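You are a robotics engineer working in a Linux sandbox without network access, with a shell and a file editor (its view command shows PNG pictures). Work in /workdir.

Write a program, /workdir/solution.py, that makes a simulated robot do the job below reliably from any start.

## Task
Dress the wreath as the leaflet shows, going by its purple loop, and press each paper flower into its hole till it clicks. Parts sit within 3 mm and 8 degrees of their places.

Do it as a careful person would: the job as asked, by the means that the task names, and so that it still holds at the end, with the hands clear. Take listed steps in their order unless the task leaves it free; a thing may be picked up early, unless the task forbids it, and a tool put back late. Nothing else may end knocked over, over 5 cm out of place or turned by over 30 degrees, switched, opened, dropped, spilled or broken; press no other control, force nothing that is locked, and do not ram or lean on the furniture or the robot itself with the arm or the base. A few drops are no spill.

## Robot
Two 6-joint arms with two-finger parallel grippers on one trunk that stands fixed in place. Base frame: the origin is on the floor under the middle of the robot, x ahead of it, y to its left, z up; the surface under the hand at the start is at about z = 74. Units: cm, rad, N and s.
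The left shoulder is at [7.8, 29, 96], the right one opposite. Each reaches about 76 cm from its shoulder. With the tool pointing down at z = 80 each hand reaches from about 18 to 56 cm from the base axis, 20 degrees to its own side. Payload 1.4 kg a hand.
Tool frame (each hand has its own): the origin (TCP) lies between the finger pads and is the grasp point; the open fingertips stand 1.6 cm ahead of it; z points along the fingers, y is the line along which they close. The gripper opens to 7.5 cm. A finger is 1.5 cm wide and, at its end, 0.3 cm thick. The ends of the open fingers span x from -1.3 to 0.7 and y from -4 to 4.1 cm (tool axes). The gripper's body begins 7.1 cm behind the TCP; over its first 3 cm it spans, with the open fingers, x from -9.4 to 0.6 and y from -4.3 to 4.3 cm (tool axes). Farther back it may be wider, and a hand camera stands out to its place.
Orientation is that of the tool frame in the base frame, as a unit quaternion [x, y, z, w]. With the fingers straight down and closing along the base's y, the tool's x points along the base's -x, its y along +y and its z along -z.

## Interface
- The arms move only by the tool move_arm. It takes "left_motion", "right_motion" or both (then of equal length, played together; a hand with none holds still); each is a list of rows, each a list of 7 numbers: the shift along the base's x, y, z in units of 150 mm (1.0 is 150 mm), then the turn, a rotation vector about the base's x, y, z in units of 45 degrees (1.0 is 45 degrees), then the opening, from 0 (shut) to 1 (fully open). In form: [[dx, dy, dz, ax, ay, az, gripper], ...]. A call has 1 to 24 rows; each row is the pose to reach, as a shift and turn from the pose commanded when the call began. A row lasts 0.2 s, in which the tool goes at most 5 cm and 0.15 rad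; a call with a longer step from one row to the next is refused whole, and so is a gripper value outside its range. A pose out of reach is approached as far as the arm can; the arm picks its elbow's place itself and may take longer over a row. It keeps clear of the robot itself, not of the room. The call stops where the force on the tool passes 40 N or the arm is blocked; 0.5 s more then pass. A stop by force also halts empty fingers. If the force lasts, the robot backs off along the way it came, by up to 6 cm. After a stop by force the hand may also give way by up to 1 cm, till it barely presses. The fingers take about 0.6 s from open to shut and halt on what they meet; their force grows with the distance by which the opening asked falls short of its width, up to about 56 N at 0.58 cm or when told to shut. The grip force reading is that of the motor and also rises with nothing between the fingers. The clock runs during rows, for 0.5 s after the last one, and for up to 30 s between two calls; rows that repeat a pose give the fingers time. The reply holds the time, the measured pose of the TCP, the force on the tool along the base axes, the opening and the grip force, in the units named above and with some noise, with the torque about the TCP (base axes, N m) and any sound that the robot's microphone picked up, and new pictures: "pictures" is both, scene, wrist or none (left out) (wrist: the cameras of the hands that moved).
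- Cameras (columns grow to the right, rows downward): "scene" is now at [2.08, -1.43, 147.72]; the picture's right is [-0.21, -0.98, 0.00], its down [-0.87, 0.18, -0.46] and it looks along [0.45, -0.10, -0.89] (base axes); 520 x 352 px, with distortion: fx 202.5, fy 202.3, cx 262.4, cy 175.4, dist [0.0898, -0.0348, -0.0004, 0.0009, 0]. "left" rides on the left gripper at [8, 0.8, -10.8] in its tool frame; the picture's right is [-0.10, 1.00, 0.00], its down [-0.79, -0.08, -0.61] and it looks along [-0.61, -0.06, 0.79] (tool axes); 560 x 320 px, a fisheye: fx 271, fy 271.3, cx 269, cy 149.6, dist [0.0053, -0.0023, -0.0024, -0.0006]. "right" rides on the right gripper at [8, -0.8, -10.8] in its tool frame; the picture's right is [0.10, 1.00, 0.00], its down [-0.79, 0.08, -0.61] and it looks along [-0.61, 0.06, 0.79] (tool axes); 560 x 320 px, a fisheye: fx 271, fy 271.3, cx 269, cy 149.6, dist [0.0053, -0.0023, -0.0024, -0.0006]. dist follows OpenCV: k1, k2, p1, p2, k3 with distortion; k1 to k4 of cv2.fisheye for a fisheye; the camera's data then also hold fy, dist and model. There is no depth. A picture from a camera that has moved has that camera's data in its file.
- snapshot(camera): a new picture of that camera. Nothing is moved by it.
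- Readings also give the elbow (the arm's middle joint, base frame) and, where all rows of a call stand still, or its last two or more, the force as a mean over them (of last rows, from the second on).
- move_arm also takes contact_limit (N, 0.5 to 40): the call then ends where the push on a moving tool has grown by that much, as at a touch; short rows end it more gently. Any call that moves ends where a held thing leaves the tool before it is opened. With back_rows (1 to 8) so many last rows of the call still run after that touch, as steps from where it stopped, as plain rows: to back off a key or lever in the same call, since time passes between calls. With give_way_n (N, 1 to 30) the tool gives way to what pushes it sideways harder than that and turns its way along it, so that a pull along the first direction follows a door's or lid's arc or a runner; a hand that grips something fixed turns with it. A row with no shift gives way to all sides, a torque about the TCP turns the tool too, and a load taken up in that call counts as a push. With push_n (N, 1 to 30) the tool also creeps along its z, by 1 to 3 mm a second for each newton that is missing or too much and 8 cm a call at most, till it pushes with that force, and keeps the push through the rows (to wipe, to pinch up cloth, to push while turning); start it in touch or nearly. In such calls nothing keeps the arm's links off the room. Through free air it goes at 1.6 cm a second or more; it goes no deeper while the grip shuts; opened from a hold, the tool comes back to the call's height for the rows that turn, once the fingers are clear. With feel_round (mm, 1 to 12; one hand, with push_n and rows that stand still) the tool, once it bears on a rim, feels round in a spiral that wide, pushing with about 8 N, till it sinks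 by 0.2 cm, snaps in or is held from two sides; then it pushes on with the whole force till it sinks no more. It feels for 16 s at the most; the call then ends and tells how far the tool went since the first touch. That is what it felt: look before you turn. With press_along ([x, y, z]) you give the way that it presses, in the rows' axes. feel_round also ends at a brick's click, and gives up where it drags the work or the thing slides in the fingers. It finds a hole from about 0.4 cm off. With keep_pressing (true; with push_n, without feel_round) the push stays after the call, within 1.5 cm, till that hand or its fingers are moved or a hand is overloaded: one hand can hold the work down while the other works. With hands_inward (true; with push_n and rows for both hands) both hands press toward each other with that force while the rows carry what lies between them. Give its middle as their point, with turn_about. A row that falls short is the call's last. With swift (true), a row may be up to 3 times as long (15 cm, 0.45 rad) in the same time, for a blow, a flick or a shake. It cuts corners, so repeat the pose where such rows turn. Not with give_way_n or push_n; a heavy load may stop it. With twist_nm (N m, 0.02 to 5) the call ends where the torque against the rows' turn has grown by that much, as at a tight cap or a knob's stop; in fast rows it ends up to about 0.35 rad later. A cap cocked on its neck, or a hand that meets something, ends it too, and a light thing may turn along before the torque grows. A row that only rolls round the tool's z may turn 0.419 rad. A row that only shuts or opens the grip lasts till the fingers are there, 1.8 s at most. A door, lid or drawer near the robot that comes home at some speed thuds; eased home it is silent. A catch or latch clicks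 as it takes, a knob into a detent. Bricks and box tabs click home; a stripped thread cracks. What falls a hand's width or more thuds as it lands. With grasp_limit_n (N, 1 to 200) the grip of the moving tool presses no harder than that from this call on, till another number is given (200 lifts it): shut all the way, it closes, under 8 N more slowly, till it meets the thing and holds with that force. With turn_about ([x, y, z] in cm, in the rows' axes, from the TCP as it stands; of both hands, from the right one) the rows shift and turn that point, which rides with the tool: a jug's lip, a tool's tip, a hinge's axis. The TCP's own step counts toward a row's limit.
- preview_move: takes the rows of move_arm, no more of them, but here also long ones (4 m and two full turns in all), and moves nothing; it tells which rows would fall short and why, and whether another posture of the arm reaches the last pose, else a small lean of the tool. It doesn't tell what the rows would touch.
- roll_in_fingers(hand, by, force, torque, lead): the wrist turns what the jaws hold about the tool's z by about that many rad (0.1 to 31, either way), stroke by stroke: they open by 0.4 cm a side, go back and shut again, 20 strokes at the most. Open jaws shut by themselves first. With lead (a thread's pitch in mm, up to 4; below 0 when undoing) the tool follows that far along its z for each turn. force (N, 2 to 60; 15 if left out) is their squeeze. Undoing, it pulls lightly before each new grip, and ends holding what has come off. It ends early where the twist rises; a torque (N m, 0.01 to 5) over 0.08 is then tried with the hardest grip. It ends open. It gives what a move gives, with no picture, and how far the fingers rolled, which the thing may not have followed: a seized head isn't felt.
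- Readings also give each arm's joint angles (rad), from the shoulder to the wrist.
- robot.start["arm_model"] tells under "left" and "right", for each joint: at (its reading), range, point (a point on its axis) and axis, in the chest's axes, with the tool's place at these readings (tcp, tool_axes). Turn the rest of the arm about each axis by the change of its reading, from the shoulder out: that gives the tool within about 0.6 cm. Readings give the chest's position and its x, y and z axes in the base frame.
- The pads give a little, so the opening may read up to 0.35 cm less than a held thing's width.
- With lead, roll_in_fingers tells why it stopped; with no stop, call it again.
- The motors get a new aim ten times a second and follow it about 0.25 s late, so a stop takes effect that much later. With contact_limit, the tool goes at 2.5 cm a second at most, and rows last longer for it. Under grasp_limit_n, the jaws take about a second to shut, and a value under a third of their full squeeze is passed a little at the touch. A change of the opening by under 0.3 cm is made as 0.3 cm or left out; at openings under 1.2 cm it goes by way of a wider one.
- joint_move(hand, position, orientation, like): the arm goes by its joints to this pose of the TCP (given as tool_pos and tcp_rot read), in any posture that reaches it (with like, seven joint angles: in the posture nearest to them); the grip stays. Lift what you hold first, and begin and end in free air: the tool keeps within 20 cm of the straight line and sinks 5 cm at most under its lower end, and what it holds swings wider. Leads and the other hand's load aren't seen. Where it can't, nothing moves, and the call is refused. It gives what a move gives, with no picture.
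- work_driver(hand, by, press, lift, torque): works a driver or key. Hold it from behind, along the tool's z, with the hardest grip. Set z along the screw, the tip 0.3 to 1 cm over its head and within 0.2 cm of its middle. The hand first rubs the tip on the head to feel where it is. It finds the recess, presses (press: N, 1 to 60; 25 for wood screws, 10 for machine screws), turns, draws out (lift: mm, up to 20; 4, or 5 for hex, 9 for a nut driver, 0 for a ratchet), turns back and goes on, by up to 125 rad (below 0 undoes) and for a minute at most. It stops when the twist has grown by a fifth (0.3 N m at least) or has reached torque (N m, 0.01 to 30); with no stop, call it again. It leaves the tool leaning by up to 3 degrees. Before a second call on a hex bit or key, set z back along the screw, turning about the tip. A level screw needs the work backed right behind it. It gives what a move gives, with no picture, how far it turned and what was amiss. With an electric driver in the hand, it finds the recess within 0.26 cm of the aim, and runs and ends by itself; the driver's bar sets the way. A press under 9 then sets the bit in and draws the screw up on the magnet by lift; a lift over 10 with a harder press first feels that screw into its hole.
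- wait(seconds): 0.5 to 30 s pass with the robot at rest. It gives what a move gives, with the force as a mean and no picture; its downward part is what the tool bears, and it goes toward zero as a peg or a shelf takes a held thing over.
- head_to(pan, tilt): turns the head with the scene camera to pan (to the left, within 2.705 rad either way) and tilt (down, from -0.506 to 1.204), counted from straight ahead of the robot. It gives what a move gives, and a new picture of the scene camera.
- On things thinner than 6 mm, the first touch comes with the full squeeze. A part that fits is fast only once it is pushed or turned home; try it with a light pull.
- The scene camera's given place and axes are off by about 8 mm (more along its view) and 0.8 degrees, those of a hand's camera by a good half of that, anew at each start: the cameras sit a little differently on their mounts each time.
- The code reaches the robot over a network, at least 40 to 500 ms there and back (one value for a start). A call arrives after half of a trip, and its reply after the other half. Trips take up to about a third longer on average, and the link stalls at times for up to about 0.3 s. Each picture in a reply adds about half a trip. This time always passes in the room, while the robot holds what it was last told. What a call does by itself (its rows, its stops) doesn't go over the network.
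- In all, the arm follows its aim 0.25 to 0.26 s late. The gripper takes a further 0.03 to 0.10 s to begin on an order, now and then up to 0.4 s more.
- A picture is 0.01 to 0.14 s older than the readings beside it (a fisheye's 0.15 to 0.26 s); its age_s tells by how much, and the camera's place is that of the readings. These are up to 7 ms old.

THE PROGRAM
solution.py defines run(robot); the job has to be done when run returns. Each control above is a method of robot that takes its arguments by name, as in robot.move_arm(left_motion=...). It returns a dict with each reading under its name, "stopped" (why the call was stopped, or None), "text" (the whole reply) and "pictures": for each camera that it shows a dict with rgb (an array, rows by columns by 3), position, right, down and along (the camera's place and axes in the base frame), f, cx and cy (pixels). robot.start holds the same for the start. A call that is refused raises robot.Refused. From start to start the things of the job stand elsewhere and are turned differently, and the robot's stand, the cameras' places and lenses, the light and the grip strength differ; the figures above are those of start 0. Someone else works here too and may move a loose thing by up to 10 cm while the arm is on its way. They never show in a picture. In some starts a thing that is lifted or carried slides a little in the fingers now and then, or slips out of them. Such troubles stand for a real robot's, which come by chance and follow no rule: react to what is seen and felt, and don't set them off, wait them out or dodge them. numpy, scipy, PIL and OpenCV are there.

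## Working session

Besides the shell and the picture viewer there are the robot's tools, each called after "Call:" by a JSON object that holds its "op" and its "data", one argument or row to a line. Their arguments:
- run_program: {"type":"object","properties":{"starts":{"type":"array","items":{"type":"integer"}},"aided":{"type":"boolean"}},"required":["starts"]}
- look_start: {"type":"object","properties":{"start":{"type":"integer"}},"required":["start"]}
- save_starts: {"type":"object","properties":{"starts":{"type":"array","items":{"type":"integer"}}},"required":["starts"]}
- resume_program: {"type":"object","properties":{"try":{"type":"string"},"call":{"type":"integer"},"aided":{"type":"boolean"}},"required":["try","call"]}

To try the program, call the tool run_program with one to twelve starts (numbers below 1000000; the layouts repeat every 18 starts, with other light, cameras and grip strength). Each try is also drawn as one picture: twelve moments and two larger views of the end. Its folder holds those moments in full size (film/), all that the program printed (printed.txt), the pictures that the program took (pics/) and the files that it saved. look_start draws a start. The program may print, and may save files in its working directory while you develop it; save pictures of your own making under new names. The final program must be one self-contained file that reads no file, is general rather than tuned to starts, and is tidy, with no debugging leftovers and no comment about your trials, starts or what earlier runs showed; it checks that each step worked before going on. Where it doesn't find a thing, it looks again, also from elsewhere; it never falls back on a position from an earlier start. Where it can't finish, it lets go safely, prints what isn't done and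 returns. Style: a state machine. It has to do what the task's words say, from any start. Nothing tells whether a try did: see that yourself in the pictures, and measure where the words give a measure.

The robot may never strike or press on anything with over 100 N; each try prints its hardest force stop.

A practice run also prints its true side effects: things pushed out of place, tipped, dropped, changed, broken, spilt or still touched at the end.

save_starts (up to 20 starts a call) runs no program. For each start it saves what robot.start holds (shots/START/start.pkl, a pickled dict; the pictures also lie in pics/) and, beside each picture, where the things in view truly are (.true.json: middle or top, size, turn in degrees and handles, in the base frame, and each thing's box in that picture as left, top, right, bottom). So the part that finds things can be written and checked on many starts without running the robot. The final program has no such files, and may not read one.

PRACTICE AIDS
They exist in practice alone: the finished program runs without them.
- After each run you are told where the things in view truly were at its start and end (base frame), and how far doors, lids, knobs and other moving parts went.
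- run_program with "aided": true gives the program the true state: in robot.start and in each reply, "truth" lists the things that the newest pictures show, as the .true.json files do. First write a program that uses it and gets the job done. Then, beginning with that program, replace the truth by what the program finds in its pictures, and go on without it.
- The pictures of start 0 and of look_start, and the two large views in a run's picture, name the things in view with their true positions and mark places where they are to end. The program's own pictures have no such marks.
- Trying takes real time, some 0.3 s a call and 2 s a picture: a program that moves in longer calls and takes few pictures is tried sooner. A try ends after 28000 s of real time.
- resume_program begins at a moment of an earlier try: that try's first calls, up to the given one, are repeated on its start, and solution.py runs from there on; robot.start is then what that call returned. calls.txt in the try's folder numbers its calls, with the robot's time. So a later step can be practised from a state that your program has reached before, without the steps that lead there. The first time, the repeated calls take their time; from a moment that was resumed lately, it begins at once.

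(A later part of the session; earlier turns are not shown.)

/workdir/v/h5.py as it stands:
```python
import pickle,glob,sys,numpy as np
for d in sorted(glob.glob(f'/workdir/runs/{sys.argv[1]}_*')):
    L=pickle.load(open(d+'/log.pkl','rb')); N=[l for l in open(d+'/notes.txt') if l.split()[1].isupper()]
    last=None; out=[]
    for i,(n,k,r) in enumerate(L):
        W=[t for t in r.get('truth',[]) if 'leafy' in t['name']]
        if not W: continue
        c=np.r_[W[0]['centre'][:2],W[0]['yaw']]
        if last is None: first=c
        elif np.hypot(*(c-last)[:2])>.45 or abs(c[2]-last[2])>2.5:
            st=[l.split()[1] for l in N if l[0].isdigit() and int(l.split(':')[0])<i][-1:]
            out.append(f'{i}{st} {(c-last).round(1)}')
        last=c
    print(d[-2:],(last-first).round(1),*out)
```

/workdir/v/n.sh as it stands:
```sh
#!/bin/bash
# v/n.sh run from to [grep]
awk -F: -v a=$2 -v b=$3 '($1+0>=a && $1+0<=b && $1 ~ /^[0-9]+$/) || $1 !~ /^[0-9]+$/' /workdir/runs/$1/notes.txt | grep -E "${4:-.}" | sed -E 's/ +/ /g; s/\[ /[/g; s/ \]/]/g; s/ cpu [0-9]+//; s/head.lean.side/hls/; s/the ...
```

Call:
{"op": "run_program", "data": {
  "starts": [72,73,75,78,80,81,82,83,85,86,87,88],
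  "aided": true
}}

```text
start 72: the program ran to its end; ended at 2265 s after 1050 calls; force stops 0; side effects: none; picture: runs/027_start72/film.png
truly, at the start (base frame, cm): leafy wreath ring middle [39.1, -11.9, 75.2], turned -88.0 degrees; peony head middle [55.8, 21.3, 76.5], turned 144.0 degrees; rose head middle [49.1, -53.8, 75.2], turned 94.0 degrees; chrysanthemum head middle [62.0, -38.5, 76.2], turned 137.0 degrees; hydrangea head middle [30.1, 27.7, 76.6], turned -4.0 degrees; rose head middle [23.8, -55.2, 75.2], turned -127.0 degrees; rose head middle [39.2, 27.5, 75.2], turned -9.0 degrees; peony head middle [48.7, -33.1, 76.5], turned -136.0 degrees; chrysanthemum head middle [20.1, 8.4, 76.2], turned -178.0 degrees; rose head middle [33.3, 19.7, 77.1], turned -90.0 degrees; hydrangea head middle [52.2, -47.0, 76.6], turned 178.0 degrees; rose head middle [19.3, -43.3, 75.2], turned -95.0 degrees; chrysanthemum head middle [56.0, 12.2, 76.2], turned -117.0 degrees; peony head middle [32.5, -55.5, 76.5], turned -72.0 degrees; rose head middle [22.4, 22.1, 76.2], turned 170.0 degrees; chrysanthemum head middle [42.6, 8.5, 76.2], turned 31.0 degrees
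truly, at the end (base frame, cm): leafy wreath ring middle [39.8, -12.0, 75.2], turned -86.0 degrees; peony head middle [47.9, -18.0, 77.0], turned 120.0 degrees; rose head middle [44.8, -21.2, 76.8], turned -121.0 degrees; chrysanthemum head middle [49.5, -13.8, 76.7], turned 100.0 degrees; hydrangea head middle [47.1, -5.3, 77.1], turned -113.0 degrees; rose head middle [40.6, -22.8, 76.8], turned 159.0 degrees; rose head middle [43.6, -2.5, 76.8], turned 107.0 degrees; peony head middle [28.0, -12.9, 77.0], turned -130.0 degrees; chrysanthemum head middle [32.1, -20.7, 76.7], turned -49.0 degrees; rose head middle [31.0, -4.7, 76.8], turned 121.0 degrees; hydrangea head middle [36.1, -22.7, 77.1], turned -100.0 degrees; rose head middle [29.2, -17.2, 76.8], turned -145.0 degrees; chrysanthemum head middle [39.2, -1.4, 76.7], turned -163.0 degrees; peony head middle [34.8, -2.2, 77.0], turned 4.0 degrees; rose head middle [49.2, -9.3, 76.8], turned 134.0 degrees; chrysanthemum head middle [28.6, -8.4, 76.7], turned 32.0 degrees
Every flower has clicked into its hole.

start 73: the program ran to its end; ended at 1786 s after 839 calls; force stops 1, the hardest at 40 N; side effects: none; picture: runs/027_start73/film.png
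truly, at the start (base frame, cm): leafy wreath ring middle [39.6, -2.4, 75.2], turned 88.0 degrees; peony head middle [23.0, 42.2, 76.5], turned -149.0 degrees; rose head middle [33.3, -30.7, 77.1], turned -90.0 degrees; chrysanthemum head middle [20.9, -23.0, 76.2], turned 24.0 degrees; hydrangea head middle [40.1, 43.5, 76.6], turned -96.0 degrees; rose head middle [34.8, -42.3, 75.2], turned -102.0 degrees; rose head middle [37.0, 17.6, 75.2], turned -164.0 degrees; peony head middle [61.7, -36.3, 76.5], turned 16.0 degrees; chrysanthemum head middle [46.3, 19.6, 76.2], turned -4.0 degrees; rose head middle [24.4, 20.5, 75.2], turned 72.0 degrees; hydrangea head middle [44.8, -41.3, 76.6], turned 22.0 degrees; rose head middle [24.7, -37.0, 75.2], turned 45.0 degrees; chrysanthemum head middle [63.1, 37.2, 76.2], turned 177.0 degrees; peony head middle [58.8, -25.9, 76.5], turned 136.0 degrees; rose head middle [33.8, 47.7, 75.2], turned 70.0 degrees; chrysanthemum head middle [55.8, 38.6, 76.2], turned 140.0 degrees
truly, at the end (base frame, cm): leafy wreath ring middle [39.5, -2.3, 75.2], turned 88.0 degrees; peony head middle [51.3, -2.6, 77.0], turned 44.0 degrees; rose head middle [34.8, -11.3, 76.8], turned 175.0 degrees; chrysanthemum head middle [30.1, 0.4, 76.7], turned 114.0 degrees; hydrangea head middle [44.2, 7.9, 77.1], turned 112.0 degrees; rose head middle [29.9, -4.0, 76.8], turned -106.0 degrees; rose head middle [35.5, 7.4, 76.8], turned 79.0 degrees; peony head middle [43.5, -12.6, 77.0], turned 21.0 degrees; chrysanthemum head middle [50.2, -7.0, 76.7], turned -92.0 degrees; rose head middle [39.8, 8.6, 76.8], turned 156.0 degrees; hydrangea head middle [31.6, -8.2, 77.1], turned 72.0 degrees; rose head middle [50.6, 1.8, 76.8], turned -170.0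 degrees; chrysanthemum head middle [39.0, -12.9, 76.7], turned 119.0 degrees; peony head middle [32.0, 4.5, 77.0], turned -151.0 degrees; rose head middle [47.4, -10.5, 76.8], turned -159.0 degrees; chrysanthemum head middle [48.0, 5.6, 76.7], turned 130.0 degrees
Every flower has clicked into its hole.

start 75: the program ran to its end; ended at 2155 s after 933 calls; force stops 1, the hardest at 40 N; side effects: none; picture: runs/027_start75/film.png
truly, at the start (base frame, cm): leafy wreath ring middle [43.5, 7.1, 75.2], turned -90.0 degrees; peony head middle [25.5, 29.3, 76.5], turned 165.0 degrees; rose head middle [27.4, -33.6, 75.2], turned 96.0 degrees; chrysanthemum head middle [51.0, -32.5, 76.2], turned -129.0 degrees; hydrangea head middle [40.2, 52.8, 76.6], turned -50.0 degrees; rose head middle [24.0, -20.7, 76.3], turned -177.0 degrees; rose head middle [34.1, 26.1, 75.2], turned -78.0 degrees; peony head middle [37.6, -12.2, 75.5], turned -60.0 degrees; chrysanthemum head middle [61.1, 28.1, 76.2], turned 28.0 degrees; rose head middle [38.0, 45.3, 75.2], turned 9.0 degrees; hydrangea head middle [40.1, -28.6, 75.6], turned 180.0 degrees; rose head middle [36.6, -38.4, 75.2], turned 99.0 degrees; chrysanthemum head middle [45.1, 48.6, 76.2], turned 116.0 degrees; peony head middle [61.6, -18.0, 76.5], turned 68.0 degrees; rose head middle [25.7, 40.1, 75.2], turned -119.0 degrees; chrysanthemum head middle [51.7, 23.6, 76.2], turned -29.0 degrees
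truly, at the end (base frame, cm): leafy wreath ring middle [43.5, 7.4, 75.2], turned -92.0 degrees; peony head middle [39.4, 17.6, 77.0], turned 51.0 degrees; rose head middle [48.1, 16.5, 76.8], turned 76.0 degrees; chrysanthemum head middle [35.0, -0.5, 76.7], turned -21.0 degrees; hydrangea head middle [51.4, 13.4, 77.1], turned 155.0 degrees; rose head middle [43.3, -3.5, 76.8], turned 15.0 degrees; rose head middle [32.5, 3.2, 76.8], turned -91.0 degrees; peony head middle [31.7, 7.6, 77.0], turned -84.0 degrees; chrysanthemum head middle [53.0, 4.7, 76.7], turned 47.0 degrees; rose head middle [53.1, 9.2, 76.8], turned 173.0 degrees; hydrangea head middle [38.8, -2.9, 77.1], turned 41.0 degrees; rose head middle [47.6, -2.2, 76.8], turned -126.0 degrees; chrysanthemum head middle [43.9, 18.0, 76.7], turned -36.0 degrees; peony head middle [51.0, 0.7, 77.0], turned 106.0 degrees; rose head middle [35.5, 15.5, 76.8], turned -84.0 degrees; chrysanthemum head middle [32.7, 11.9, 76.7], turned 21.0 degrees
Every flower has clicked into its hole.

start 78: the program ran to its end; ended at 1927 s after 923 calls; force stops 0; side effects: none; picture: runs/027_start78/film.png
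truly, at the start (base frame, cm): leafy wreath ring middle [51.6, 1.9, 75.2], turned -88.0 degrees; peony head middle [29.7, 22.3, 76.5], turned 167.0 degrees; rose head middle [28.4, -24.8, 75.2], turned -162.0 degrees; chrysanthemum head middle [72.4, -38.6, 76.2], turned 82.0 degrees; hydrangea head middle [67.4, 34.6, 76.6], turned -114.0 degrees; rose head middle [29.8, -13.2, 75.2], turned -118.0 degrees; rose head middle [36.5, 33.3, 76.2], turned 133.0 degrees; peony head middle [59.3, -46.2, 76.5], turned -105.0 degrees; chrysanthemum head middle [62.9, 25.9, 76.2], turned 106.0 degrees; rose head middle [43.5, 41.7, 75.2], turned 16.0 degrees; hydrangea head middle [42.8, -47.7, 76.6], turned -57.0 degrees; rose head middle [50.6, -18.6, 75.2], turned 63.0 degrees; chrysanthemum head middle [30.4, 15.5, 76.2], turned 82.0 degrees; peony head middle [64.8, -19.5, 76.5], turned -2.0 degrees; rose head middle [29.2, 30.5, 75.2], turned -2.0 degrees; chrysanthemum head middle [50.7, 22.3, 77.0], turned -90.0 degrees
truly, at the end (base frame, cm): leafy wreath ring middle [51.8, 2.0, 75.2], turned -89.0 degrees; peony head middle [40.0, 1.8, 77.0], turned -37.0 degrees; rose head middle [41.0, -2.6, 76.8], turned -92.0 degrees; chrysanthemum head middle [40.8, 6.2, 76.7], turned 163.0 degrees; hydrangea head middle [47.6, -8.4, 77.1], turned -105.0 degrees; rose head middle [52.1, -8.8, 76.8], turned -119.0 degrees; rose head middle [56.0, 11.4, 76.8], turned 136.0 degrees; peony head middle [47.3, 12.1, 77.0], turned -72.0 degrees; chrysanthemum head middle [51.7, 12.7, 76.7], turned 63.0 degrees; rose head middle [61.3, 4.3, 76.8], turned 115.0 degrees; hydrangea head middle [59.4, 8.4, 77.1], turned -156.0 degrees; rose head middle [56.3, -7.3, 76.8], turned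 -139.0 degrees; chrysanthemum head middle [61.4, -0.1, 76.7], turned -14.0 degrees; peony head middle [59.6, -4.3, 77.0], turned 47.0 degrees; rose head middle [43.4, 9.8, 76.8], turned 103.0 degrees; chrysanthemum head middle [43.7, -6.2, 76.7], turned -173.0 degrees
Every flower has clicked into its hole.

start 80: the program ran to its end; ended at 1933 s after 920 calls; force stops 0; side effects: none; picture: runs/027_start80/film.png
truly, at the start (base frame, cm): leafy wreath ring middle [49.1, 5.3, 75.2], turned -95.0 degrees; peony head middle [29.4, 29.1, 76.5], turned -92.0 degrees; rose head middle [29.6, -27.3, 75.2], turned -106.0 degrees; chrysanthemum head middle [48.7, -16.0, 76.2], turned 8.0 degrees; hydrangea head middle [51.6, 45.3, 76.6], turned 79.0 degrees; rose head middle [33.6, -37.1, 76.3], turned -89.0 degrees; rose head middle [43.4, 27.0, 77.1], turned -92.0 degrees; peony head middle [43.9, -40.1, 76.5], turned -147.0 degrees; chrysanthemum head middle [58.2, 26.6, 77.0], turned -92.0 degrees; rose head middle [42.0, 37.9, 76.2], turned 51.0 degrees; hydrangea head middle [64.8, -17.4, 76.6], turned 161.0 degrees; rose head middle [55.6, -40.7, 75.2], turned -1.0 degrees; chrysanthemum head middle [75.4, 22.1, 76.2], turned 65.0 degrees; peony head middle [32.9, -16.4, 76.5], turned 158.0 degrees; rose head middle [62.0, 34.8, 76.2], turned -32.0 degrees; chrysanthemum head middle [31.1, 46.7, 76.2], turned 8.0 degrees
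truly, at the end (base frame, cm): leafy wreath ring middle [49.2, 5.4, 75.2], turned -95.0 degrees; peony head middle [37.4, 6.3, 77.0], turned 2.0 degrees; rose head middle [37.9, 1.8, 76.8], turned -64.0 degrees; chrysanthemum head middle [40.3, -2.0, 76.7], turned -4.0 degrees; hydrangea head middle [44.0, -4.6, 77.1], turned 11.0 degrees; rose head middle [48.4, -5.4, 76.8], turned 160.0 degrees; rose head middle [52.7, -4.4, 76.8], turned -118.0 degrees; peony head middle [45.7, 15.9, 77.0], turned -20.0 degrees; chrysanthemum head middle [50.2, 16.0, 76.7], turned -98.0 degrees; rose head middle [58.9, 6.7, 76.8], turned 146.0 degrees; hydrangea head middle [57.4, 11.0, 77.1], turned 123.0 degrees; rose head middle [54.3, 14.2, 76.8], turned 130.0 degrees; chrysanthemum head middle [38.7, 10.6, 76.7], turned 63.0 degrees; peony head middle [56.3, -1.7, 77.0], turned -96.0 degrees; rose head middle [41.6, 14.0, 76.8], turned -156.0 degrees; chrysanthemum head middle [58.5, 2.2, 76.7], turned 14.0 degrees
Every flower has clicked into its hole.

start 81: the program ran to its end; ended at 2485 s after 1025 calls; force stops 0; side effects: none; picture: runs/027_start81/film.png
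truly, at the start (base frame, cm): leafy wreath ring middle [48.5, -12.9, 75.2], turned -90.0 degrees; peony head middle [30.1, 19.5, 76.5], turned -180.0 degrees; rose head middle [32.3, -33.8, 75.2], turned 73.0 degrees; chrysanthemum head middle [45.8, -54.1, 76.2], turned -163.0 degrees; hydrangea head middle [71.9, 18.0, 76.6], turned -129.0 degrees; rose head middle [29.7, -42.7, 75.2], turned -125.0 degrees; rose head middle [53.3, 5.6, 75.2], turned -106.0 degrees; peony head middle [53.6, -54.1, 76.5], turned 173.0 degrees; chrysanthemum head middle [42.6, 9.0, 76.2], turned -95.0 degrees; rose head middle [64.0, 11.4, 75.2], turned 58.0 degrees; hydrangea head middle [54.9, -37.9, 77.4], turned 120.0 degrees; rose head middle [48.8, -33.5, 75.2], turned 16.0 degrees; chrysanthemum head middle [49.1, 19.9, 77.0], turned -91.0 degrees; peony head middle [36.1, -53.7, 76.5], turned -46.0 degrees; rose head middle [34.4, 31.5, 75.2], turned -1.0 degrees; chrysanthemum head middle [63.7, 30.2, 76.2], turned -97.0 degrees
truly, at the end (base frame, cm): leafy wreath ring middle [48.3, -12.6, 75.2], turned -90.0 degrees; peony head middle [44.1, -2.4, 77.0], turned -130.0 degrees; rose head middle [52.8, -3.4, 76.8], turned -179.0 degrees; chrysanthemum head middle [57.9, -15.1, 76.7], turned -66.0 degrees; hydrangea head middle [43.9, -23.0, 77.1], turned -105.0 degrees; rose head middle [57.9, -10.6, 76.8], turned -147.0 degrees; rose head middle [52.7, -22.1, 76.8], turned 167.0 degrees; peony head middle [56.0, -19.1, 77.0], turned 176.0 degrees; chrysanthemum head middle [48.6, -2.0, 76.7], turned -32.0 degrees; rose head middle [48.4, -23.5, 76.8], turned 67.0 degrees; hydrangea head middle [56.1, -6.4, 77.1], turned 36.0 degrees; rose head middle [37.4,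 -17.0, 76.8], turned -154.0 degrees; chrysanthemum head middle [40.0, -20.7, 76.7], turned 140.0 degrees; peony head middle [36.5, -12.6, 77.0], turned 59.0 degrees; rose head middle [40.2, -4.6, 76.8], turned -154.0 degrees; chrysanthemum head middle [37.5, -8.3, 76.7], turned -137.0 degrees
Every flower has clicked into its hole.

start 82: the program ran to its end; ended at 1620 s after 796 calls; force stops 0; side effects: none; picture: runs/027_start82/film.png
truly, at the start (base frame, cm): leafy wreath ring middle [48.1, -3.6, 75.2], turned -90.0 degrees; peony head middle [32.4, 27.1, 76.5], turned -59.0 degrees; rose head middle [49.5, -44.4, 75.2], turned -5.0 degrees; chrysanthemum head middle [41.2, -25.0, 76.2], turned 0.0 degrees; hydrangea head middle [72.0, 29.6, 76.6], turned 166.0 degrees; rose head middle [39.7, -44.6, 75.2], turned -47.0 degrees; rose head middle [46.1, 37.5, 75.2], turned 137.0 degrees; peony head middle [58.7, -40.2, 76.5], turned -88.0 degrees; chrysanthemum head middle [48.0, 16.9, 76.2], turned -142.0 degrees; rose head middle [65.7, 21.2, 75.2], turned 75.0 degrees; hydrangea head middle [67.7, -24.2, 76.6], turned -13.0 degrees; rose head middle [31.1, -24.7, 75.2], turned -97.0 degrees; chrysanthemum head middle [53.6, 37.3, 76.2], turned -11.0 degrees; peony head middle [65.4, -32.3, 76.5], turned 134.0 degrees; rose head middle [31.4, 43.1, 75.2], turned 62.0 degrees; chrysanthemum head middle [39.4, 36.9, 76.2], turned 130.0 degrees
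truly, at the end (base frame, cm): leafy wreath ring middle [48.5, -3.5, 75.2], turned -89.0 degrees; peony head middle [36.7, -3.8, 77.0], turned -168.0 degrees; rose head middle [53.2, -12.8, 76.8], turned 141.0 degrees; chrysanthemum head middle [58.1, -5.6, 76.7], turned 25.0 degrees; hydrangea head middle [44.4, -13.9, 77.1], turned 175.0 degrees; rose head middle [58.0, -1.1, 76.8], turned 136.0 degrees; rose head middle [52.7, 5.9, 76.8], turned 131.0 degrees; peony head middle [44.0, 6.6, 77.0], turned -56.0 degrees; chrysanthemum head middle [37.6, 0.6, 76.7], turned -101.0 degrees; rose head middle [48.9, -14.3, 76.8], turned 53.0 degrees; hydrangea head middle [56.1, 3.0, 77.1], turned 22.0 degrees; rose head middle [37.8, -8.2, 76.8], turned 162.0 degrees; chrysanthemum head middle [48.4, 7.2, 76.7], turned -84.0 degrees; peony head middle [56.4, -9.7, 77.0], turned -180.0 degrees; rose head middle [40.1, 4.3, 76.8], turned 80.0 degrees; chrysanthemum head middle [40.5, -11.8, 76.7], turned 47.0 degrees
Every flower has clicked into its hole.

start 83: the program ran to its end; ended at 2145 s after 1055 calls; force stops 0; side effects: none; picture: runs/027_start83/film.png
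truly, at the start (base frame, cm): leafy wreath ring middle [48.5, 7.1, 75.2], turned -90.0 degrees; peony head middle [41.2, 28.9, 76.5], turned -101.0 degrees; rose head middle [57.8, -12.1, 75.2], turned 43.0 degrees; chrysanthemum head middle [57.2, -37.8, 76.2], turned -28.0 degrees; hydrangea head middle [35.1, 45.3, 75.6], turned 175.0 degrees; rose head middle [69.7, -19.2, 75.2], turned -79.0 degrees; rose head middle [53.8, 26.3, 75.2], turned -179.0 degrees; peony head middle [34.3, -36.9, 76.5], turned 160.0 degrees; chrysanthemum head middle [70.3, 38.7, 76.2], turned 84.0 degrees; rose head middle [29.1, 27.3, 75.2], turned 14.0 degrees; hydrangea head middle [54.4, -30.1, 76.6], turned -12.0 degrees; rose head middle [43.9, -14.1, 75.2], turned -50.0 degrees; chrysanthemum head middle [56.2, 44.7, 76.2], turned -114.0 degrees; peony head middle [71.9, -25.9, 76.5], turned -84.0 degrees; rose head middle [41.1, 51.5, 75.2], turned -21.0 degrees; chrysanthemum head middle [67.3, 29.7, 76.2], turned 107.0 degrees
truly, at the end (base frame, cm): leafy wreath ring middle [48.8, 7.3, 75.2], turned -91.0 degrees; peony head middle [37.0, 7.5, 77.0], turned -125.0 degrees; rose head middle [53.0, -2.2, 76.8], turned 174.0 degrees; chrysanthemum head middle [49.2, 17.9, 76.7], turned -117.0 degrees; hydrangea head middle [56.7, 13.4, 77.1], turned 31.0 degrees; rose head middle [48.7, -3.5, 76.8], turned -77.0 degrees; rose head middle [53.4, 16.5, 76.8], turned 105.0 degrees; peony head middle [44.7, 17.6, 77.0], turned -90.0 degrees; chrysanthemum head middle [38.1, 11.8, 76.7], turned -5.0 degrees; rose head middle [40.8, 15.4, 76.8], turned 17.0 degrees; hydrangea head middle [44.3, -3.0, 77.1], turned -91.0 degrees; rose head middle [37.9, 3.0, 76.8], turned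 172.0 degrees; chrysanthemum head middle [58.3, 4.8, 76.7], turned 148.0 degrees; peony head middle [56.4, 0.7, 77.0], turned 1.0 degrees; rose head middle [58.4, 9.2, 76.8], turned 130.0 degrees; chrysanthemum head middle [40.4, -0.6, 76.7], turned 73.0 degrees
Every flower has clicked into its hole.

start 85: the program ran to its end; ended at 2317 s after 1011 calls; force stops 0; side effects: none; picture: runs/027_start85/film.png
truly, at the start (base frame, cm): leafy wreath ring middle [39.7, 7.2, 75.2], turned -90.0 degrees; peony head middle [44.6, 45.0, 76.5], turned 179.0 degrees; rose head middle [43.5, -34.8, 75.2], turned -105.0 degrees; chrysanthemum head middle [20.1, -18.1, 76.2], turned 67.0 degrees; hydrangea head middle [44.8, 34.8, 77.4], turned -99.0 degrees; rose head middle [17.9, -9.5, 75.2], turned -91.0 degrees; rose head middle [53.2, 35.6, 75.2], turned -166.0 degrees; peony head middle [30.4, -33.0, 76.5], turned 76.0 degrees; chrysanthemum head middle [24.8, 18.9, 76.1], turned 121.0 degrees; rose head middle [35.1, 45.7, 75.2], turned 159.0 degrees; hydrangea head middle [48.1, -25.7, 77.4], turned -90.0 degrees; rose head middle [32.0, -14.7, 76.2], turned 132.0 degrees; chrysanthemum head middle [37.5, 35.9, 77.0], turned -99.0 degrees; peony head middle [55.0, -15.8, 76.5], turned 40.0 degrees; rose head middle [22.0, 44.7, 75.2], turned -75.0 degrees; chrysanthemum head middle [62.6, 42.0, 76.2], turned 126.0 degrees
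truly, at the end (base frame, cm): leafy wreath ring middle [40.2, 6.9, 75.2], turned -90.0 degrees; peony head middle [35.8, 17.1, 77.0], turned -103.0 degrees; rose head middle [44.6, -2.5, 76.8], turned -107.0 degrees; chrysanthemum head middle [32.0, -1.2, 76.7], turned -14.0 degrees; hydrangea head middle [47.9, 13.2, 77.1], turned -62.0 degrees; rose head middle [49.7, 9.1, 76.8], turned 41.0 degrees; rose head middle [44.5, 16.2, 76.8], turned 109.0 degrees; peony head middle [28.4, 6.8, 77.0], turned -129.0 degrees; chrysanthemum head middle [40.2, 17.6, 76.7], turned 117.0 degrees; rose head middle [31.9, 14.8, 76.8], turned -120.0 degrees; hydrangea head middle [35.9, -3.4, 77.1], turned -47.0 degrees; rose head middle [29.3, 2.4, 76.8], turned -137.0 degrees; chrysanthemum head middle [29.3, 11.2, 76.7], turned -26.0 degrees; peony head middle [47.9, 0.5, 77.0], turned 47.0 degrees; rose head middle [40.3, -3.9, 76.8], turned 139.0 degrees; chrysanthemum head middle [49.7, 4.6, 76.7], turned 99.0 degrees
Every flower has clicked into its hole.

start 86: the program ran to its end; ended at 2026 s after 933 calls; force stops 0; side effects: none; picture: runs/027_start86/film.png
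truly, at the start (base frame, cm): leafy wreath ring middle [41.6, -3.5, 75.2], turned -89.0 degrees; peony head middle [21.5, 21.5, 76.5], turned 87.0 degrees; rose head middle [59.8, -38.4, 75.2], turned -177.0 degrees; chrysanthemum head middle [20.4, -21.6, 76.2], turned 100.0 degrees; hydrangea head middle [49.8, 36.5, 76.6], turned -52.0 degrees; rose head middle [20.4, -35.7, 76.3], turned 159.0 degrees; rose head middle [28.0, 15.0, 76.3], turned -99.0 degrees; peony head middle [23.2, -46.5, 76.5], turned -65.0 degrees; chrysanthemum head middle [60.6, 25.7, 76.2], turned 53.0 degrees; rose head middle [36.0, 39.3, 75.2], turned -92.0 degrees; hydrangea head middle [57.9, -27.2, 76.6], turned 47.0 degrees; rose head middle [52.8, -47.5, 75.2], turned 79.0 degrees; chrysanthemum head middle [42.7, 37.4, 76.2], turned -2.0 degrees; peony head middle [31.1, -42.1, 76.5], turned 177.0 degrees; rose head middle [29.7, 40.8, 75.2], turned 77.0 degrees; chrysanthemum head middle [47.0, 17.2, 76.2], turned 18.0 degrees
truly, at the end (base frame, cm): leafy wreath ring middle [40.7, -3.8, 75.2], turned -90.0 degrees; peony head middle [36.3, 6.4, 77.0], turned -102.0 degrees; rose head middle [45.1, 5.5, 76.8], turned 138.0 degrees; chrysanthemum head middle [32.6, -11.9, 76.7], turned 45.0 degrees; hydrangea head middle [36.5, -14.2, 77.1], turned -79.0 degrees; rose head middle [50.3, -1.6, 76.8], turned 29.0 degrees; rose head middle [29.9, -8.3, 76.8], turned -112.0 degrees; peony head middle [28.9, -3.9, 77.0], turned 129.0 degrees; chrysanthemum head middle [50.3, -6.1, 76.7], turned 46.0 degrees; rose head middle [32.5, 4.1, 76.8], turned -127.0 degrees; hydrangea head middle [48.4, 2.5, 77.1], turned -45.0 degrees; rose head middle [45.2, -13.2, 76.8], turned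 -164.0 degrees; chrysanthemum head middle [40.8, 6.9, 76.7], turned 19.0 degrees; peony head middle [48.5, -10.2, 77.0], turned -55.0 degrees; rose head middle [40.9, -14.6, 76.8], turned 101.0 degrees; chrysanthemum head middle [29.8, 0.5, 76.7], turned -137.0 degrees
Every flower has clicked into its hole.

start 87: the program ran to its end; ended at 2241 s after 1004 calls; force stops 0; side effects: none; picture: runs/027_start87/film.png
truly, at the start (base frame, cm): leafy wreath ring middle [48.5, -7.9, 75.2], turned -90.0 degrees; peony head middle [30.2, 28.7, 76.5], turned 178.0 degrees; rose head middle [66.9, -35.7, 75.2], turned -47.0 degrees; chrysanthemum head middle [46.0, -27.3, 76.2], turned 5.0 degrees; hydrangea head middle [66.8, 24.3, 76.6], turned 9.0 degrees; rose head middle [73.1, -37.0, 75.2], turned 162.0 degrees; rose head middle [68.8, 7.7, 75.2], turned -91.0 degrees; peony head middle [48.0, -50.5, 76.5], turned 86.0 degrees; chrysanthemum head middle [67.5, 14.0, 76.2], turned 0.0 degrees; rose head middle [31.6, 11.2, 75.2], turned -150.0 degrees; hydrangea head middle [63.7, -50.4, 76.6], turned 178.0 degrees; rose head middle [35.6, -49.6, 75.2], turned 110.0 degrees; chrysanthemum head middle [38.7, 31.6, 76.2], turned 111.0 degrees; peony head middle [29.0, -38.9, 76.5], turned 9.0 degrees; rose head middle [58.5, 34.1, 75.2], turned 115.0 degrees; chrysanthemum head middle [53.2, 8.8, 76.3], turned -132.0 degrees
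truly, at the end (base frame, cm): leafy wreath ring middle [48.6, -8.0, 75.2], turned -90.0 degrees; peony head middle [44.2, 2.2, 77.0], turned -113.0 degrees; rose head middle [53.0, -17.4, 76.8], turned -134.0 degrees; chrysanthemum head middle [40.4, -16.1, 76.7], turned 92.0 degrees; hydrangea head middle [56.3, -1.7, 77.1], turned -9.0 degrees; rose head middle [40.3, -0.1, 76.8], turned -68.0 degrees; rose head middle [53.0, 1.3, 76.8], turned 145.0 degrees; peony head middle [56.3, -14.4, 77.0], turned 145.0 degrees; chrysanthemum head middle [48.7, 2.6, 76.7], turned -73.0 degrees; rose head middle [58.1, -5.8, 76.8], turned 160.0 degrees; hydrangea head middle [44.2, -18.4, 77.1], turned -143.0 degrees; rose head middle [37.7, -12.5, 76.8], turned 137.0 degrees; chrysanthemum head middle [37.7, -3.7, 76.7], turned -4.0 degrees; peony head middle [36.8, -8.1, 77.0], turned -113.0 degrees; rose head middle [48.7, -18.8, 76.8], turned -178.0 degrees; chrysanthemum head middle [58.1, -10.3, 76.7], turned -112.0 degrees
Every flower has clicked into its hole.

start 88: the program ran to its end; ended at 2395 s after 946 calls; force stops 0; side effects: none; picture: runs/027_start88/film.png
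truly, at the start (base frame, cm): leafy wreath ring middle [48.5, -7.9, 75.2], turned -90.0 degrees; peony head middle [28.7, 17.0, 76.5], turned -2.0 degrees; rose head middle [29.8, -41.4, 75.2], turned -2.0 degrees; chrysanthemum head middle [33.1, -52.3, 76.2], turned 154.0 degrees; hydrangea head middle [58.1, 24.7, 77.4], turned -90.0 degrees; rose head middle [41.6, -27.9, 76.2], turned 104.0 degrees; rose head middle [58.0, 11.1, 75.2], turned -79.0 degrees; peony head middle [51.7, -29.0, 76.5], turned 54.0 degrees; chrysanthemum head middle [47.2, 31.3, 76.2], turned 117.0 degrees; rose head middle [37.8, 32.7, 75.2], turned 143.0 degrees; hydrangea head middle [65.1, -51.7, 76.6], turned 160.0 degrees; rose head middle [52.3, -48.5, 75.2], turned 117.0 degrees; chrysanthemum head middle [62.1, 32.7, 76.2], turned 10.0 degrees; peony head middle [67.1, -30.7, 76.5], turned 175.0 degrees; rose head middle [64.5, 20.9, 75.2], turned -157.0 degrees; chrysanthemum head middle [69.8, 14.2, 76.2], turned -112.0 degrees
truly, at the end (base frame, cm): leafy wreath ring middle [48.1, -7.7, 75.2], turned -90.0 degrees; peony head middle [43.7, 2.4, 77.0], turned 17.0 degrees; rose head middle [37.3, -12.3, 76.8], turned 156.0 degrees; chrysanthemum head middle [39.9, -15.9, 76.7], turned 158.0 degrees; hydrangea head middle [55.8, -1.4, 77.1], turned -169.0 degrees; rose head middle [57.7, -5.5, 76.8], turned 114.0 degrees; rose head middle [52.6, -17.2, 76.8], turned -135.0 degrees; peony head middle [36.3, -7.9, 77.0], turned -93.0 degrees; chrysanthemum head middle [37.2, -3.5, 76.7], turned -175.0 degrees; rose head middle [39.8, 0.1, 76.8], turned 113.0 degrees; hydrangea head middle [43.9, -18.1, 77.1], turned 179.0 degrees; rose head middle [52.5, 1.5, 76.8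], turned 109.0 degrees; chrysanthemum head middle [48.2, 2.9, 76.7], turned -50.0 degrees; peony head middle [55.9, -14.1, 77.0], turned 178.0 degrees; rose head middle [48.3, -18.6, 76.8], turned -177.0 degrees; chrysanthemum head middle [57.7, -10.0, 76.7], turned 62.0 degrees
Every flower has clicked into its hole.
```

```bash
cd /workdir; cp -r src /tmp/src_027; cat src/p*.py > solution.py; for d in runs/027_*; do echo "== $d $(grep -c ' LAY_DOWN' $d/notes.txt) lay, $(grep -c ' TAKE' $d/notes.txt) take, $(grep -c ' THREAD ' $d/notes.txt) thread, $(grep -c ' PUSH_HOME' $d/notes.txt) push, $(grep -c ' SWEEP' $d/notes.txt) sweep, $(grep -c FIND_WREATH $d/notes.txt) findw; $(grep pattern $d/notes.txt | cut -c1-30)"; grep -E '!!|BAD SEAT|REFUSED|Trace' $d/notes.txt | grep -v "\['heard: snap'\]" | cut -c1-200; done
```

```text
== runs/027_start72 4 lay, 20 take, 17 thread, 8 push, 0 sweep, 0 findw; 61:    pattern True ring [ 37.
635:    !! move_arm  ["right hand out of reach, approached as far as the arm can: row 10 (row 10: the arm would meet the robot's body; short by 0.4 cm and 0.0 rad)"]
796:    !! move_arm stopped in row 9 (left hand): the arm was blocked (hand on something outside); the commanded pose is now the measured one []
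== runs/027_start73 2 lay, 17 take, 16 thread, 7 push, 0 sweep, 0 findw; 61:    pattern True ring [40.7
== runs/027_start75 8 lay, 24 take, 15 thread, 6 push, 0 sweep, 0 findw; 61:    pattern True ring [42.5
395:    !! move_arm stopped in row 12 (right hand): the force on the tool passed its limit at 40 N (the readings are from after the stop); the commanded pose is now the measured one []
== runs/027_start78 4 lay, 20 take, 15 thread, 6 push, 0 sweep, 0 findw; 61:    pattern True ring [50.4
103:    !! move_arm stopped in row 8 (left hand): the arm was blocked (hand on something outside); the commanded pose is now the measured one []
== runs/027_start80 7 lay, 23 take, 15 thread, 4 push, 0 sweep, 0 findw; 61:    pattern True ring [48. 
== runs/027_start81 5 lay, 25 take, 15 thread, 5 push, 0 sweep, 0 findw; 61:    pattern True ring [ 47.
865:    !! move_arm stopped in row 1 (right hand): the held thing left the tool; the commanded pose is now the measured one []
866:    !! joint_move stopped (right hand): the held thing left the tool; the commanded pose is now the measured one ['stopped (right hand): the held thing left the tool; the commanded pose is now the
== runs/027_start82 0 lay, 16 take, 15 thread, 3 push, 0 sweep, 0 findw; 61:    pattern True ring [46.9
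== runs/027_start83 5 lay, 24 take, 15 thread, 5 push, 0 sweep, 0 findw; 60:    pattern True ring [47.5
770:    !! move_arm stopped in row 3 (right hand): the held thing left the tool; the commanded pose is now the measured one []
918:    !! move_arm stopped in row 3 (right hand): the held thing left the tool; the commanded pose is now the measured one []
== runs/027_start85 5 lay, 20 take, 16 thread, 7 push, 1 sweep, 0 findw; 61:    pattern True ring [38.7
== runs/027_start86 4 lay, 20 take, 15 thread, 7 push, 0 sweep, 0 findw; 60:    pattern True ring [40.5
== runs/027_start87 9 lay, 27 take, 15 thread, 6 push, 0 sweep, 0 findw; 63:    pattern True ring [47.6
930:    !! move_arm stopped in row 5 (left hand): the held thing left the tool; the commanded pose is now the measured one []
== runs/027_start88 6 lay, 23 take, 16 thread, 4 push, 0 sweep, 0 findw; 61:    pattern True ring [47.2
229:    !! move_arm  ['heard: thud, thud, thud, thud']
```

```bash
cd /workdir; python3 v/m4.py 027 | tail -30; python3 v/h5.py 027
```

```text
start81 344 l yellow [49.4 20.5] t 0 0 o 7.5 sl 38 -3 miss 2 [0.11 0.02 0.68] 
start81 665 r pink [ 52.1 -61.1] t 56 56 o 7.47 sl 39 24 miss 1 [ 0.08 -0.32  0.88] 
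start81 854 r red [63.2 10. ] t 63 64 o 4.92 sl 28 -23 miss 2 [ 0.05 -0.36  1.36] stopped in row 1 (right hande stopped (right hand): the 
start82 379 r pink [ 58.8 -40.1] t 0 0 o 7.5 sl 32 -1 miss 1 [-0.41  0.01  0.57] 
start83 756 r pink [ 71.7 -26.7] t 0 0 o 7.44 sl 44 -15 miss 3 [-0.67 -0.11  0.46] stopped in row 3 (right hand
start83 907 r red [ 69.1 -18.9] t 63 63 o 5.83 sl 38 -23 miss 2 [-0.08  0.27  1.03] stopped in row 3 (right hand
start86 341 l yellow [46.9 17.2] t 0 0 o 7.49 sl 26 -1 miss 1 [-0.38 -0.06  0.76] 
start87 897 l white [68.6  9.5] t 63 63 o 5.38 sl 37 -21 miss 2 [-0.15  0.42  1.02] 
start87 921 l white [66.1  1.1] t 63 64 o 5.44 sl 92 -16 lost 1 [-0.1  -0.5   1.32] stopped in row 5 (left hand)
start88 224 l yellow [69.4 13.7] t 0 0 o 7.38 sl 44 3 gone 1 [ 0.16 -0.28  0.63] ['heard: thud, thud, thud, t
start88 270 r yellow [35.3  9.9] t 52 52 o 6.92 sl 32 3 miss 1 [-0.47  0.08  1.1 ] 
yellow 0 39 w [-0.17  0.02  0.61] [0.14 0.1  0.19] h-w [-0.05 -0.02  0.07] [0.15 0.1  0.12] dz -0.1 0.25 o 3.66 3.54
yellow 21 15 w [-0.03 -0.01  0.72] [0.12 0.16 0.13] h-w [-0.11 -0.02 -0.  ] [0.07 0.16 0.07] dz -0.04 0.1 o 3.63 3.53
yellow 76 6 w [-0.06  0.11  0.83] [0.17 0.16 0.23] h-w [-0.02 -0.12  0.02] [0.23 0.16 0.14] dz -0.08 0.13 o 3.49 2.79
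yellow 151 5 w [-0.15 -0.1   0.8 ] [0.25 0.2  0.1 ] h-w [-0.21  0.07 -0.07] [0.26 0.19 0.21] dz -0.08 0.12 o 3.64 3.61
pink 0 31 w [-0.18  0.03  0.56] [0.12 0.1  0.14] h-w [-0.   -0.04  0.02] [0.16 0.1  0.11] dz -0.02 0.16 o 4.57 4.49
pink 21 7 w [-0.07  0.01  0.73] [0.14 0.09 0.26] h-w [-0.03 -0.01  0.01] [0.13 0.11 0.07] dz -0.07 0.16 o 4.57 4.5
blue 0 21 w [-0.16 -0.02  0.48] [0.19 0.11 0.14] h-w [0.03 0.01 0.05] [0.29 0.15 0.17] dz -0.17 0.18 o 4.33 4.25
blue 21 6 w [-0.13  0.05  0.57] [0.17 0.14 0.13] h-w [ 0.01 -0.07 -0.01] [0.09 0.19 0.05] dz -0.03 0.09 o 4.34 4.24
blue 76 1 w [-0.15 -0.19  0.61] [0. 0. 0.] h-w [-0.07  0.26  0.05] [0. 0. 0.] dz 0.0 0.0 o 4.29 4.29
blue 151 1 w [-0.1   0.31  0.7 ] [0. 0. 0.] h-w [-0.01 -0.3  -0.02] [0. 0. 0.] dz 0.3 0.0 o 4.33 4.33
red 0 1 w [-0.2  -0.08  0.53] [0. 0. 0.] h-w [-0.01  0.04  0.02] [0. 0. 0.] dz -0.1 0.0 o 3.59 3.59
red 21 45 w [-0.07 -0.02  0.66] [0.14 0.2  0.17] h-w [0.   0.01 0.02] [0.14 0.21 0.1 ] dz -0.02 0.15 o 3.55 3.34
red 76 4 w [-0.16 -0.06  0.63] [0.2  0.12 0.04] h-w [0.01 0.06 0.01] [0.14 0.13 0.08] dz -0.08 0.04 o 3.57 3.52
red 151 3 w [-0.12  0.04  0.79] [0.13 0.07 0.15] h-w [-0.07 -0.02 -0.04] [0.08 0.08 0.08] dz 0.43 0.48 o 3.58 3.52
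white 0 2 w [-0.39 -0.12  0.48] [0.02 0.06 0.08] h-w [-0.08  0.11 -0.11] [0.04 0.07 0.07] dz 0.15 0.05 o 3.58 3.58
white 21 49 w [-0.08  0.01  0.7 ] [0.14 0.21 0.2 ] h-w [ 0.02 -0.01  0.01] [0.11 0.21 0.08] dz 0.04 0.11 o 3.54 3.04
white 76 2 w [ 0.03 -0.12  0.89] [0.02 0.03 0.21] h-w [-0.2   0.1  -0.24] [0.36 0.   0.23] dz -0.05 0.05 o 3.52 3.52
white 151 1 w [-0.08  0.    0.98] [0. 0. 0.] h-w [-0.29  0.08 -0.29] [0. 0. 0.] dz 0.0 0.0 o 3.52 3.52
kin [ 0.01192913 -0.00866142  0.06153543] [0.18698346 0.17741744 0.10954992] seen [0.02271654 0.00137795 0.02181102] [0.07647823 0.08503861 0.07745883]
72 [ 0.7 -0.1  2. ]
73 [-0.1  0.1  0. ]
75 [ 0.   0.3 -2. ]
78 [ 0.2  0.1 -1. ]
80 [0.1 0.1 0. ]
81 [-0.2  0.3  0. ]
82 [0.4 0.1 1. ]
83 [ 0.3  0.2 -1. ]
85 [ 0.5 -0.3  0. ]
86 [-0.9 -0.3 -1. ]
87 [ 0.1 -0.1  0. ]
88 [-0.4  0.2  0. ]
```

```bash
cd /workdir; W=220 v/n.sh 027_start88 215 275; grep -n "force" runs/027_start73/notes.txt | head; grep -n -i "40 N\|limit" runs/027_start73/calls.txt | head
```

```text
215: SURVEY clock 479.9 left yellow [61.8 32.2 76.4] t0 az-180 tries 0.25 hole 11
218: seated 3 missing 0 ring [47.25 -7.99 0.02] boards [47.37 -36.15 -0.1 47.25 21.25 -0.]
218: ghost red [73.2 -73. 76.8] ? tries 0
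218: INSPECT clock 486.4 left yellow [70. 14.5 76.8] ? tries 0 hole 0
224: fit t 6 [69.52 13.84 76.3] slip [-0.06 0.02 -0.01] like 0.92
224: locate True 2 yellow [69.4 13.7 76.5] t0 az-180 tries 0.25 centre [69.4 13.7 76.] truth chrys [69.8, 14.2, 76.2] t0
224: PLAN clock 504.3 left yellow [69.4 13.7 76.5] t0 az-180 tries 0.25 hole 0
224: grasp left cost 6.12 hls [-27, 44, -4] [6.93 0.03 0.33 0.13] slant 44 skew -4 gap 0.81 0
224: grasp right cost 36.28 hls [23, 57, 11] [7.5 -0.05 0.72 0.22] slant 57 skew 11 gap -0.01 48
224: TAKE clock 504.3 left yellow [69.4 13.7 76.5] t0 az-180 tries 0.25 hole 0
227: fit t 8 [69.45 13.74 76.34] slip [-0.02 -0.02 -0.01] like 0.9
227: locate True 3 yellow [69.3 13.8 76.4] t0 az-180 tries 0.25 centre [69.3 13.8 75.9] truth chrys [69.8, 14.2, 76.2] t0
227: grasp left cost 5.83 hls [-25, 44, 3] [7.38 -0.02 0.63 0.43] slant 44 skew 3 gap 1.05 18
229: !! move_arm ['heard: thud, thud, thud, thud']
230: locate False 4 yellow [69.3 13.8 76.4] t0 az-180 tries 0.25 centre [69.3 13.8 75.9] truth chrys [64.2, 11.8, 75.5] t51
230: lastlook False kin [0.31 -0.27 -0.] seen [0. 0. 0.] waist [0.16 -0.28 0.63] clear 1.0 elbow 0.68
230: descend failed [0.31 0.14 0.22] [-14.9, 4.5, 2.4]
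231: SURVEY clock 529.3 left yellow [69.3 13.8 76.4] ? tries 1.25 hole 0
234: seated 3 missing 0 ring [47.31 -8.05 0.02] boards [47.38 -36.16 -0.1 47.25 21.25 0.]
234: ghost red [74. -73.2 76.8] ? tries 0
234: INSPECT clock 536.0 left yellow [63.5 11.8 76.8] ? tries 0 hole 0
241: fit t 46 [63.53 11.35 75.69] slip [0.04 -0.03 0.02] like 0.93
241: locate True 2 yellow [63.6 11.3 75.7] t52 az-167 tries 0.25 centre [64. 11.4 75.4] truth chrys [64.2, 11.8, 75.5] t51
241: PLAN clock 556.0 left yellow [63.6 11.3 75.7] t52 az-167 tries 0.25 hole 0
241: grasp left cost 13.42 hls [42, 9, -21] [6.22 0.26 1.08 0.] slant -35 skew 8 gap 0.03 0
241: grasp right cost 11.77 hls [158, -10, -38] [5.41 0.22 1.19 -0.18] slant 30 skew -1 gap -0.4 1
241: TAKE clock 556.0 left yellow [63.6 11.3 75.7] t52 az-167 tries 0.25 hole 0
245: fit t 44 [63.53 11.12 75.39] slip [-0. -0.04 -0.01] like 0.92
245: locate True 3 yellow [63.4 11.1 75.5] t52 az-168 tries 0.25 centre [63.8 11.1 75.2] truth chrys [64.2, 11.8, 75.5] t51
245: grasp left cost 15.0 hls [44, 2, -25] [5.58 0.27 1.25 0.22] slant -40 skew 7 gap -0.0 7
248: fit t 44 [63.54 11.1 75.35] slip [-0.01 -0.02 -0.01] like 0.93
248: locate True 4 yellow [63.4 11.1 75.5] t52 az-170 tries 0.25 centre [63.8 11.1 75.2] truth chrys [64.2, 11.9, 75.4] t52
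248: lastlook True kin [0.21 0.52 0.25] seen [0.03 0.02 0.02] waist [0.08 0.81 1.52] clear 0.97 elbow 0.41
251: fit t 44 [63.53 11.1 75.32] slip [-0.02 -0.02 -0.02] like 0.93
251: locate True 4 yellow [63.3 11. 75.5] t52 az-169 tries 0.25 centre [63.7 11.1 75.2] truth chrys [64.2, 11.9, 75.4] t52
251: lastlook True kin [0.2 -0.13 -0.18] seen [0.03 0.04 0.01] waist [0.08 0.17 1.08] clear 1.0 elbow 0.45
254: CARRY clock 598.8 left yellow [63.3 11. 75.5] t52 az-169 tries 0.25 hole 0
255: peg [7.3 -2.7 2.5 2.5] 0.39 None None t52
255: hold waist [0.08 0. 1.08] slant -39 skew 7 tip [-1.6 -0.32 3.16] -> waist [0.01 -0. 1.21] slant -39 skew 12 tip [-1.66 -0.58 3.25] o 3.64 tilt 56 [62.8 13.9 82.4] truth chrys [63.0, 14.4, 82.5] t52
255: insertion 0 42.0 heading 196 neighbours False False
255: LAY_DOWN clock 598.8 left yellow [63.3 11. 75.5] t52 az-169 tries 0.25 hole 0
255: lay 2.39 [34.94 8.41 75.85] tilt 52 az 173
260: SURVEY clock 617.5 left yellow [34.9 8.4 75.8] t52 az173 tries 0.5 hole 0
263: seated 3 missing 0 ring [47.3 -8.02 0.02] boards [47.37 -36.14 -0.1 47.25 21.25 0.]
263: ghost red [74.5 -74. 76.8] ? tries 0
263: PLAN clock 623.2 right yellow [34.9 8.4 75.8] t52 az173 tries 0.5 hole 0
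263: grasp left cost 7.97 hls [-6, -2, -1] [6.8 -0.01 0.59 0.04] slant -54 skew 0 gap 0.72 1
263: grasp right cost 2.02 hls [174, -20, 0] [7.41 -0.02 0.63 -0.19] slant 32 skew -1 gap 0.73 32
263: INSPECT clock 623.2 right yellow [34.9 8.4 75.8] t52 az173 tries 0.5 hole 0
270: fit t 45 [35.39 9.79 76.05] slip [-0.01 0.01 0.01] like 0.92
270: locate True 2 yellow [35.3 9.9 75.9] t52 az178 tries 0.75 centre [35.7 9.9 75.6] truth chrys [35.7, 9.1, 75.4] t52
270: PLAN clock 650.9 right yellow [35.3 9.9 75.9] t52 az178 tries 0.75 hole 0
270: grasp left cost 7.22 hls [-155, -3, 7] [6.74 -0.33 0.49 0.06] slant 44 skew -16 gap 0.41 19
270: grasp right cost 1.95 hls [174, -20, -5] [7.3 0.02 0.69 -0.11] slant 32 skew 0 gap 0.68 1
270: TAKE clock 650.9 right yellow [35.3 9.9 75.9] t52 az178 tries 0.75 hole 0
273: fit t 45 [35.33 9.84 75.98] slip [-0.01 0.01 0.] like 0.93
273: locate True 3 yellow [35.3 9.9 75.8] t52 az178 tries 0.75 centre [35.7 9.8 75.5] truth chrys [35.7, 9.1, 75.4] t52
273: grasp right cost 1.92 hls [174, -20, -1] [6.92 -0.03 0.66 -0.14] slant 32 skew 3 gap 0.8 1
473:688:    !! move_arm stopped in row 6 (left hand): the force on the tool passed its limit at 40 N (the readings are from after the stop); the commanded pose is now the measured one ['heard: snap']
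```

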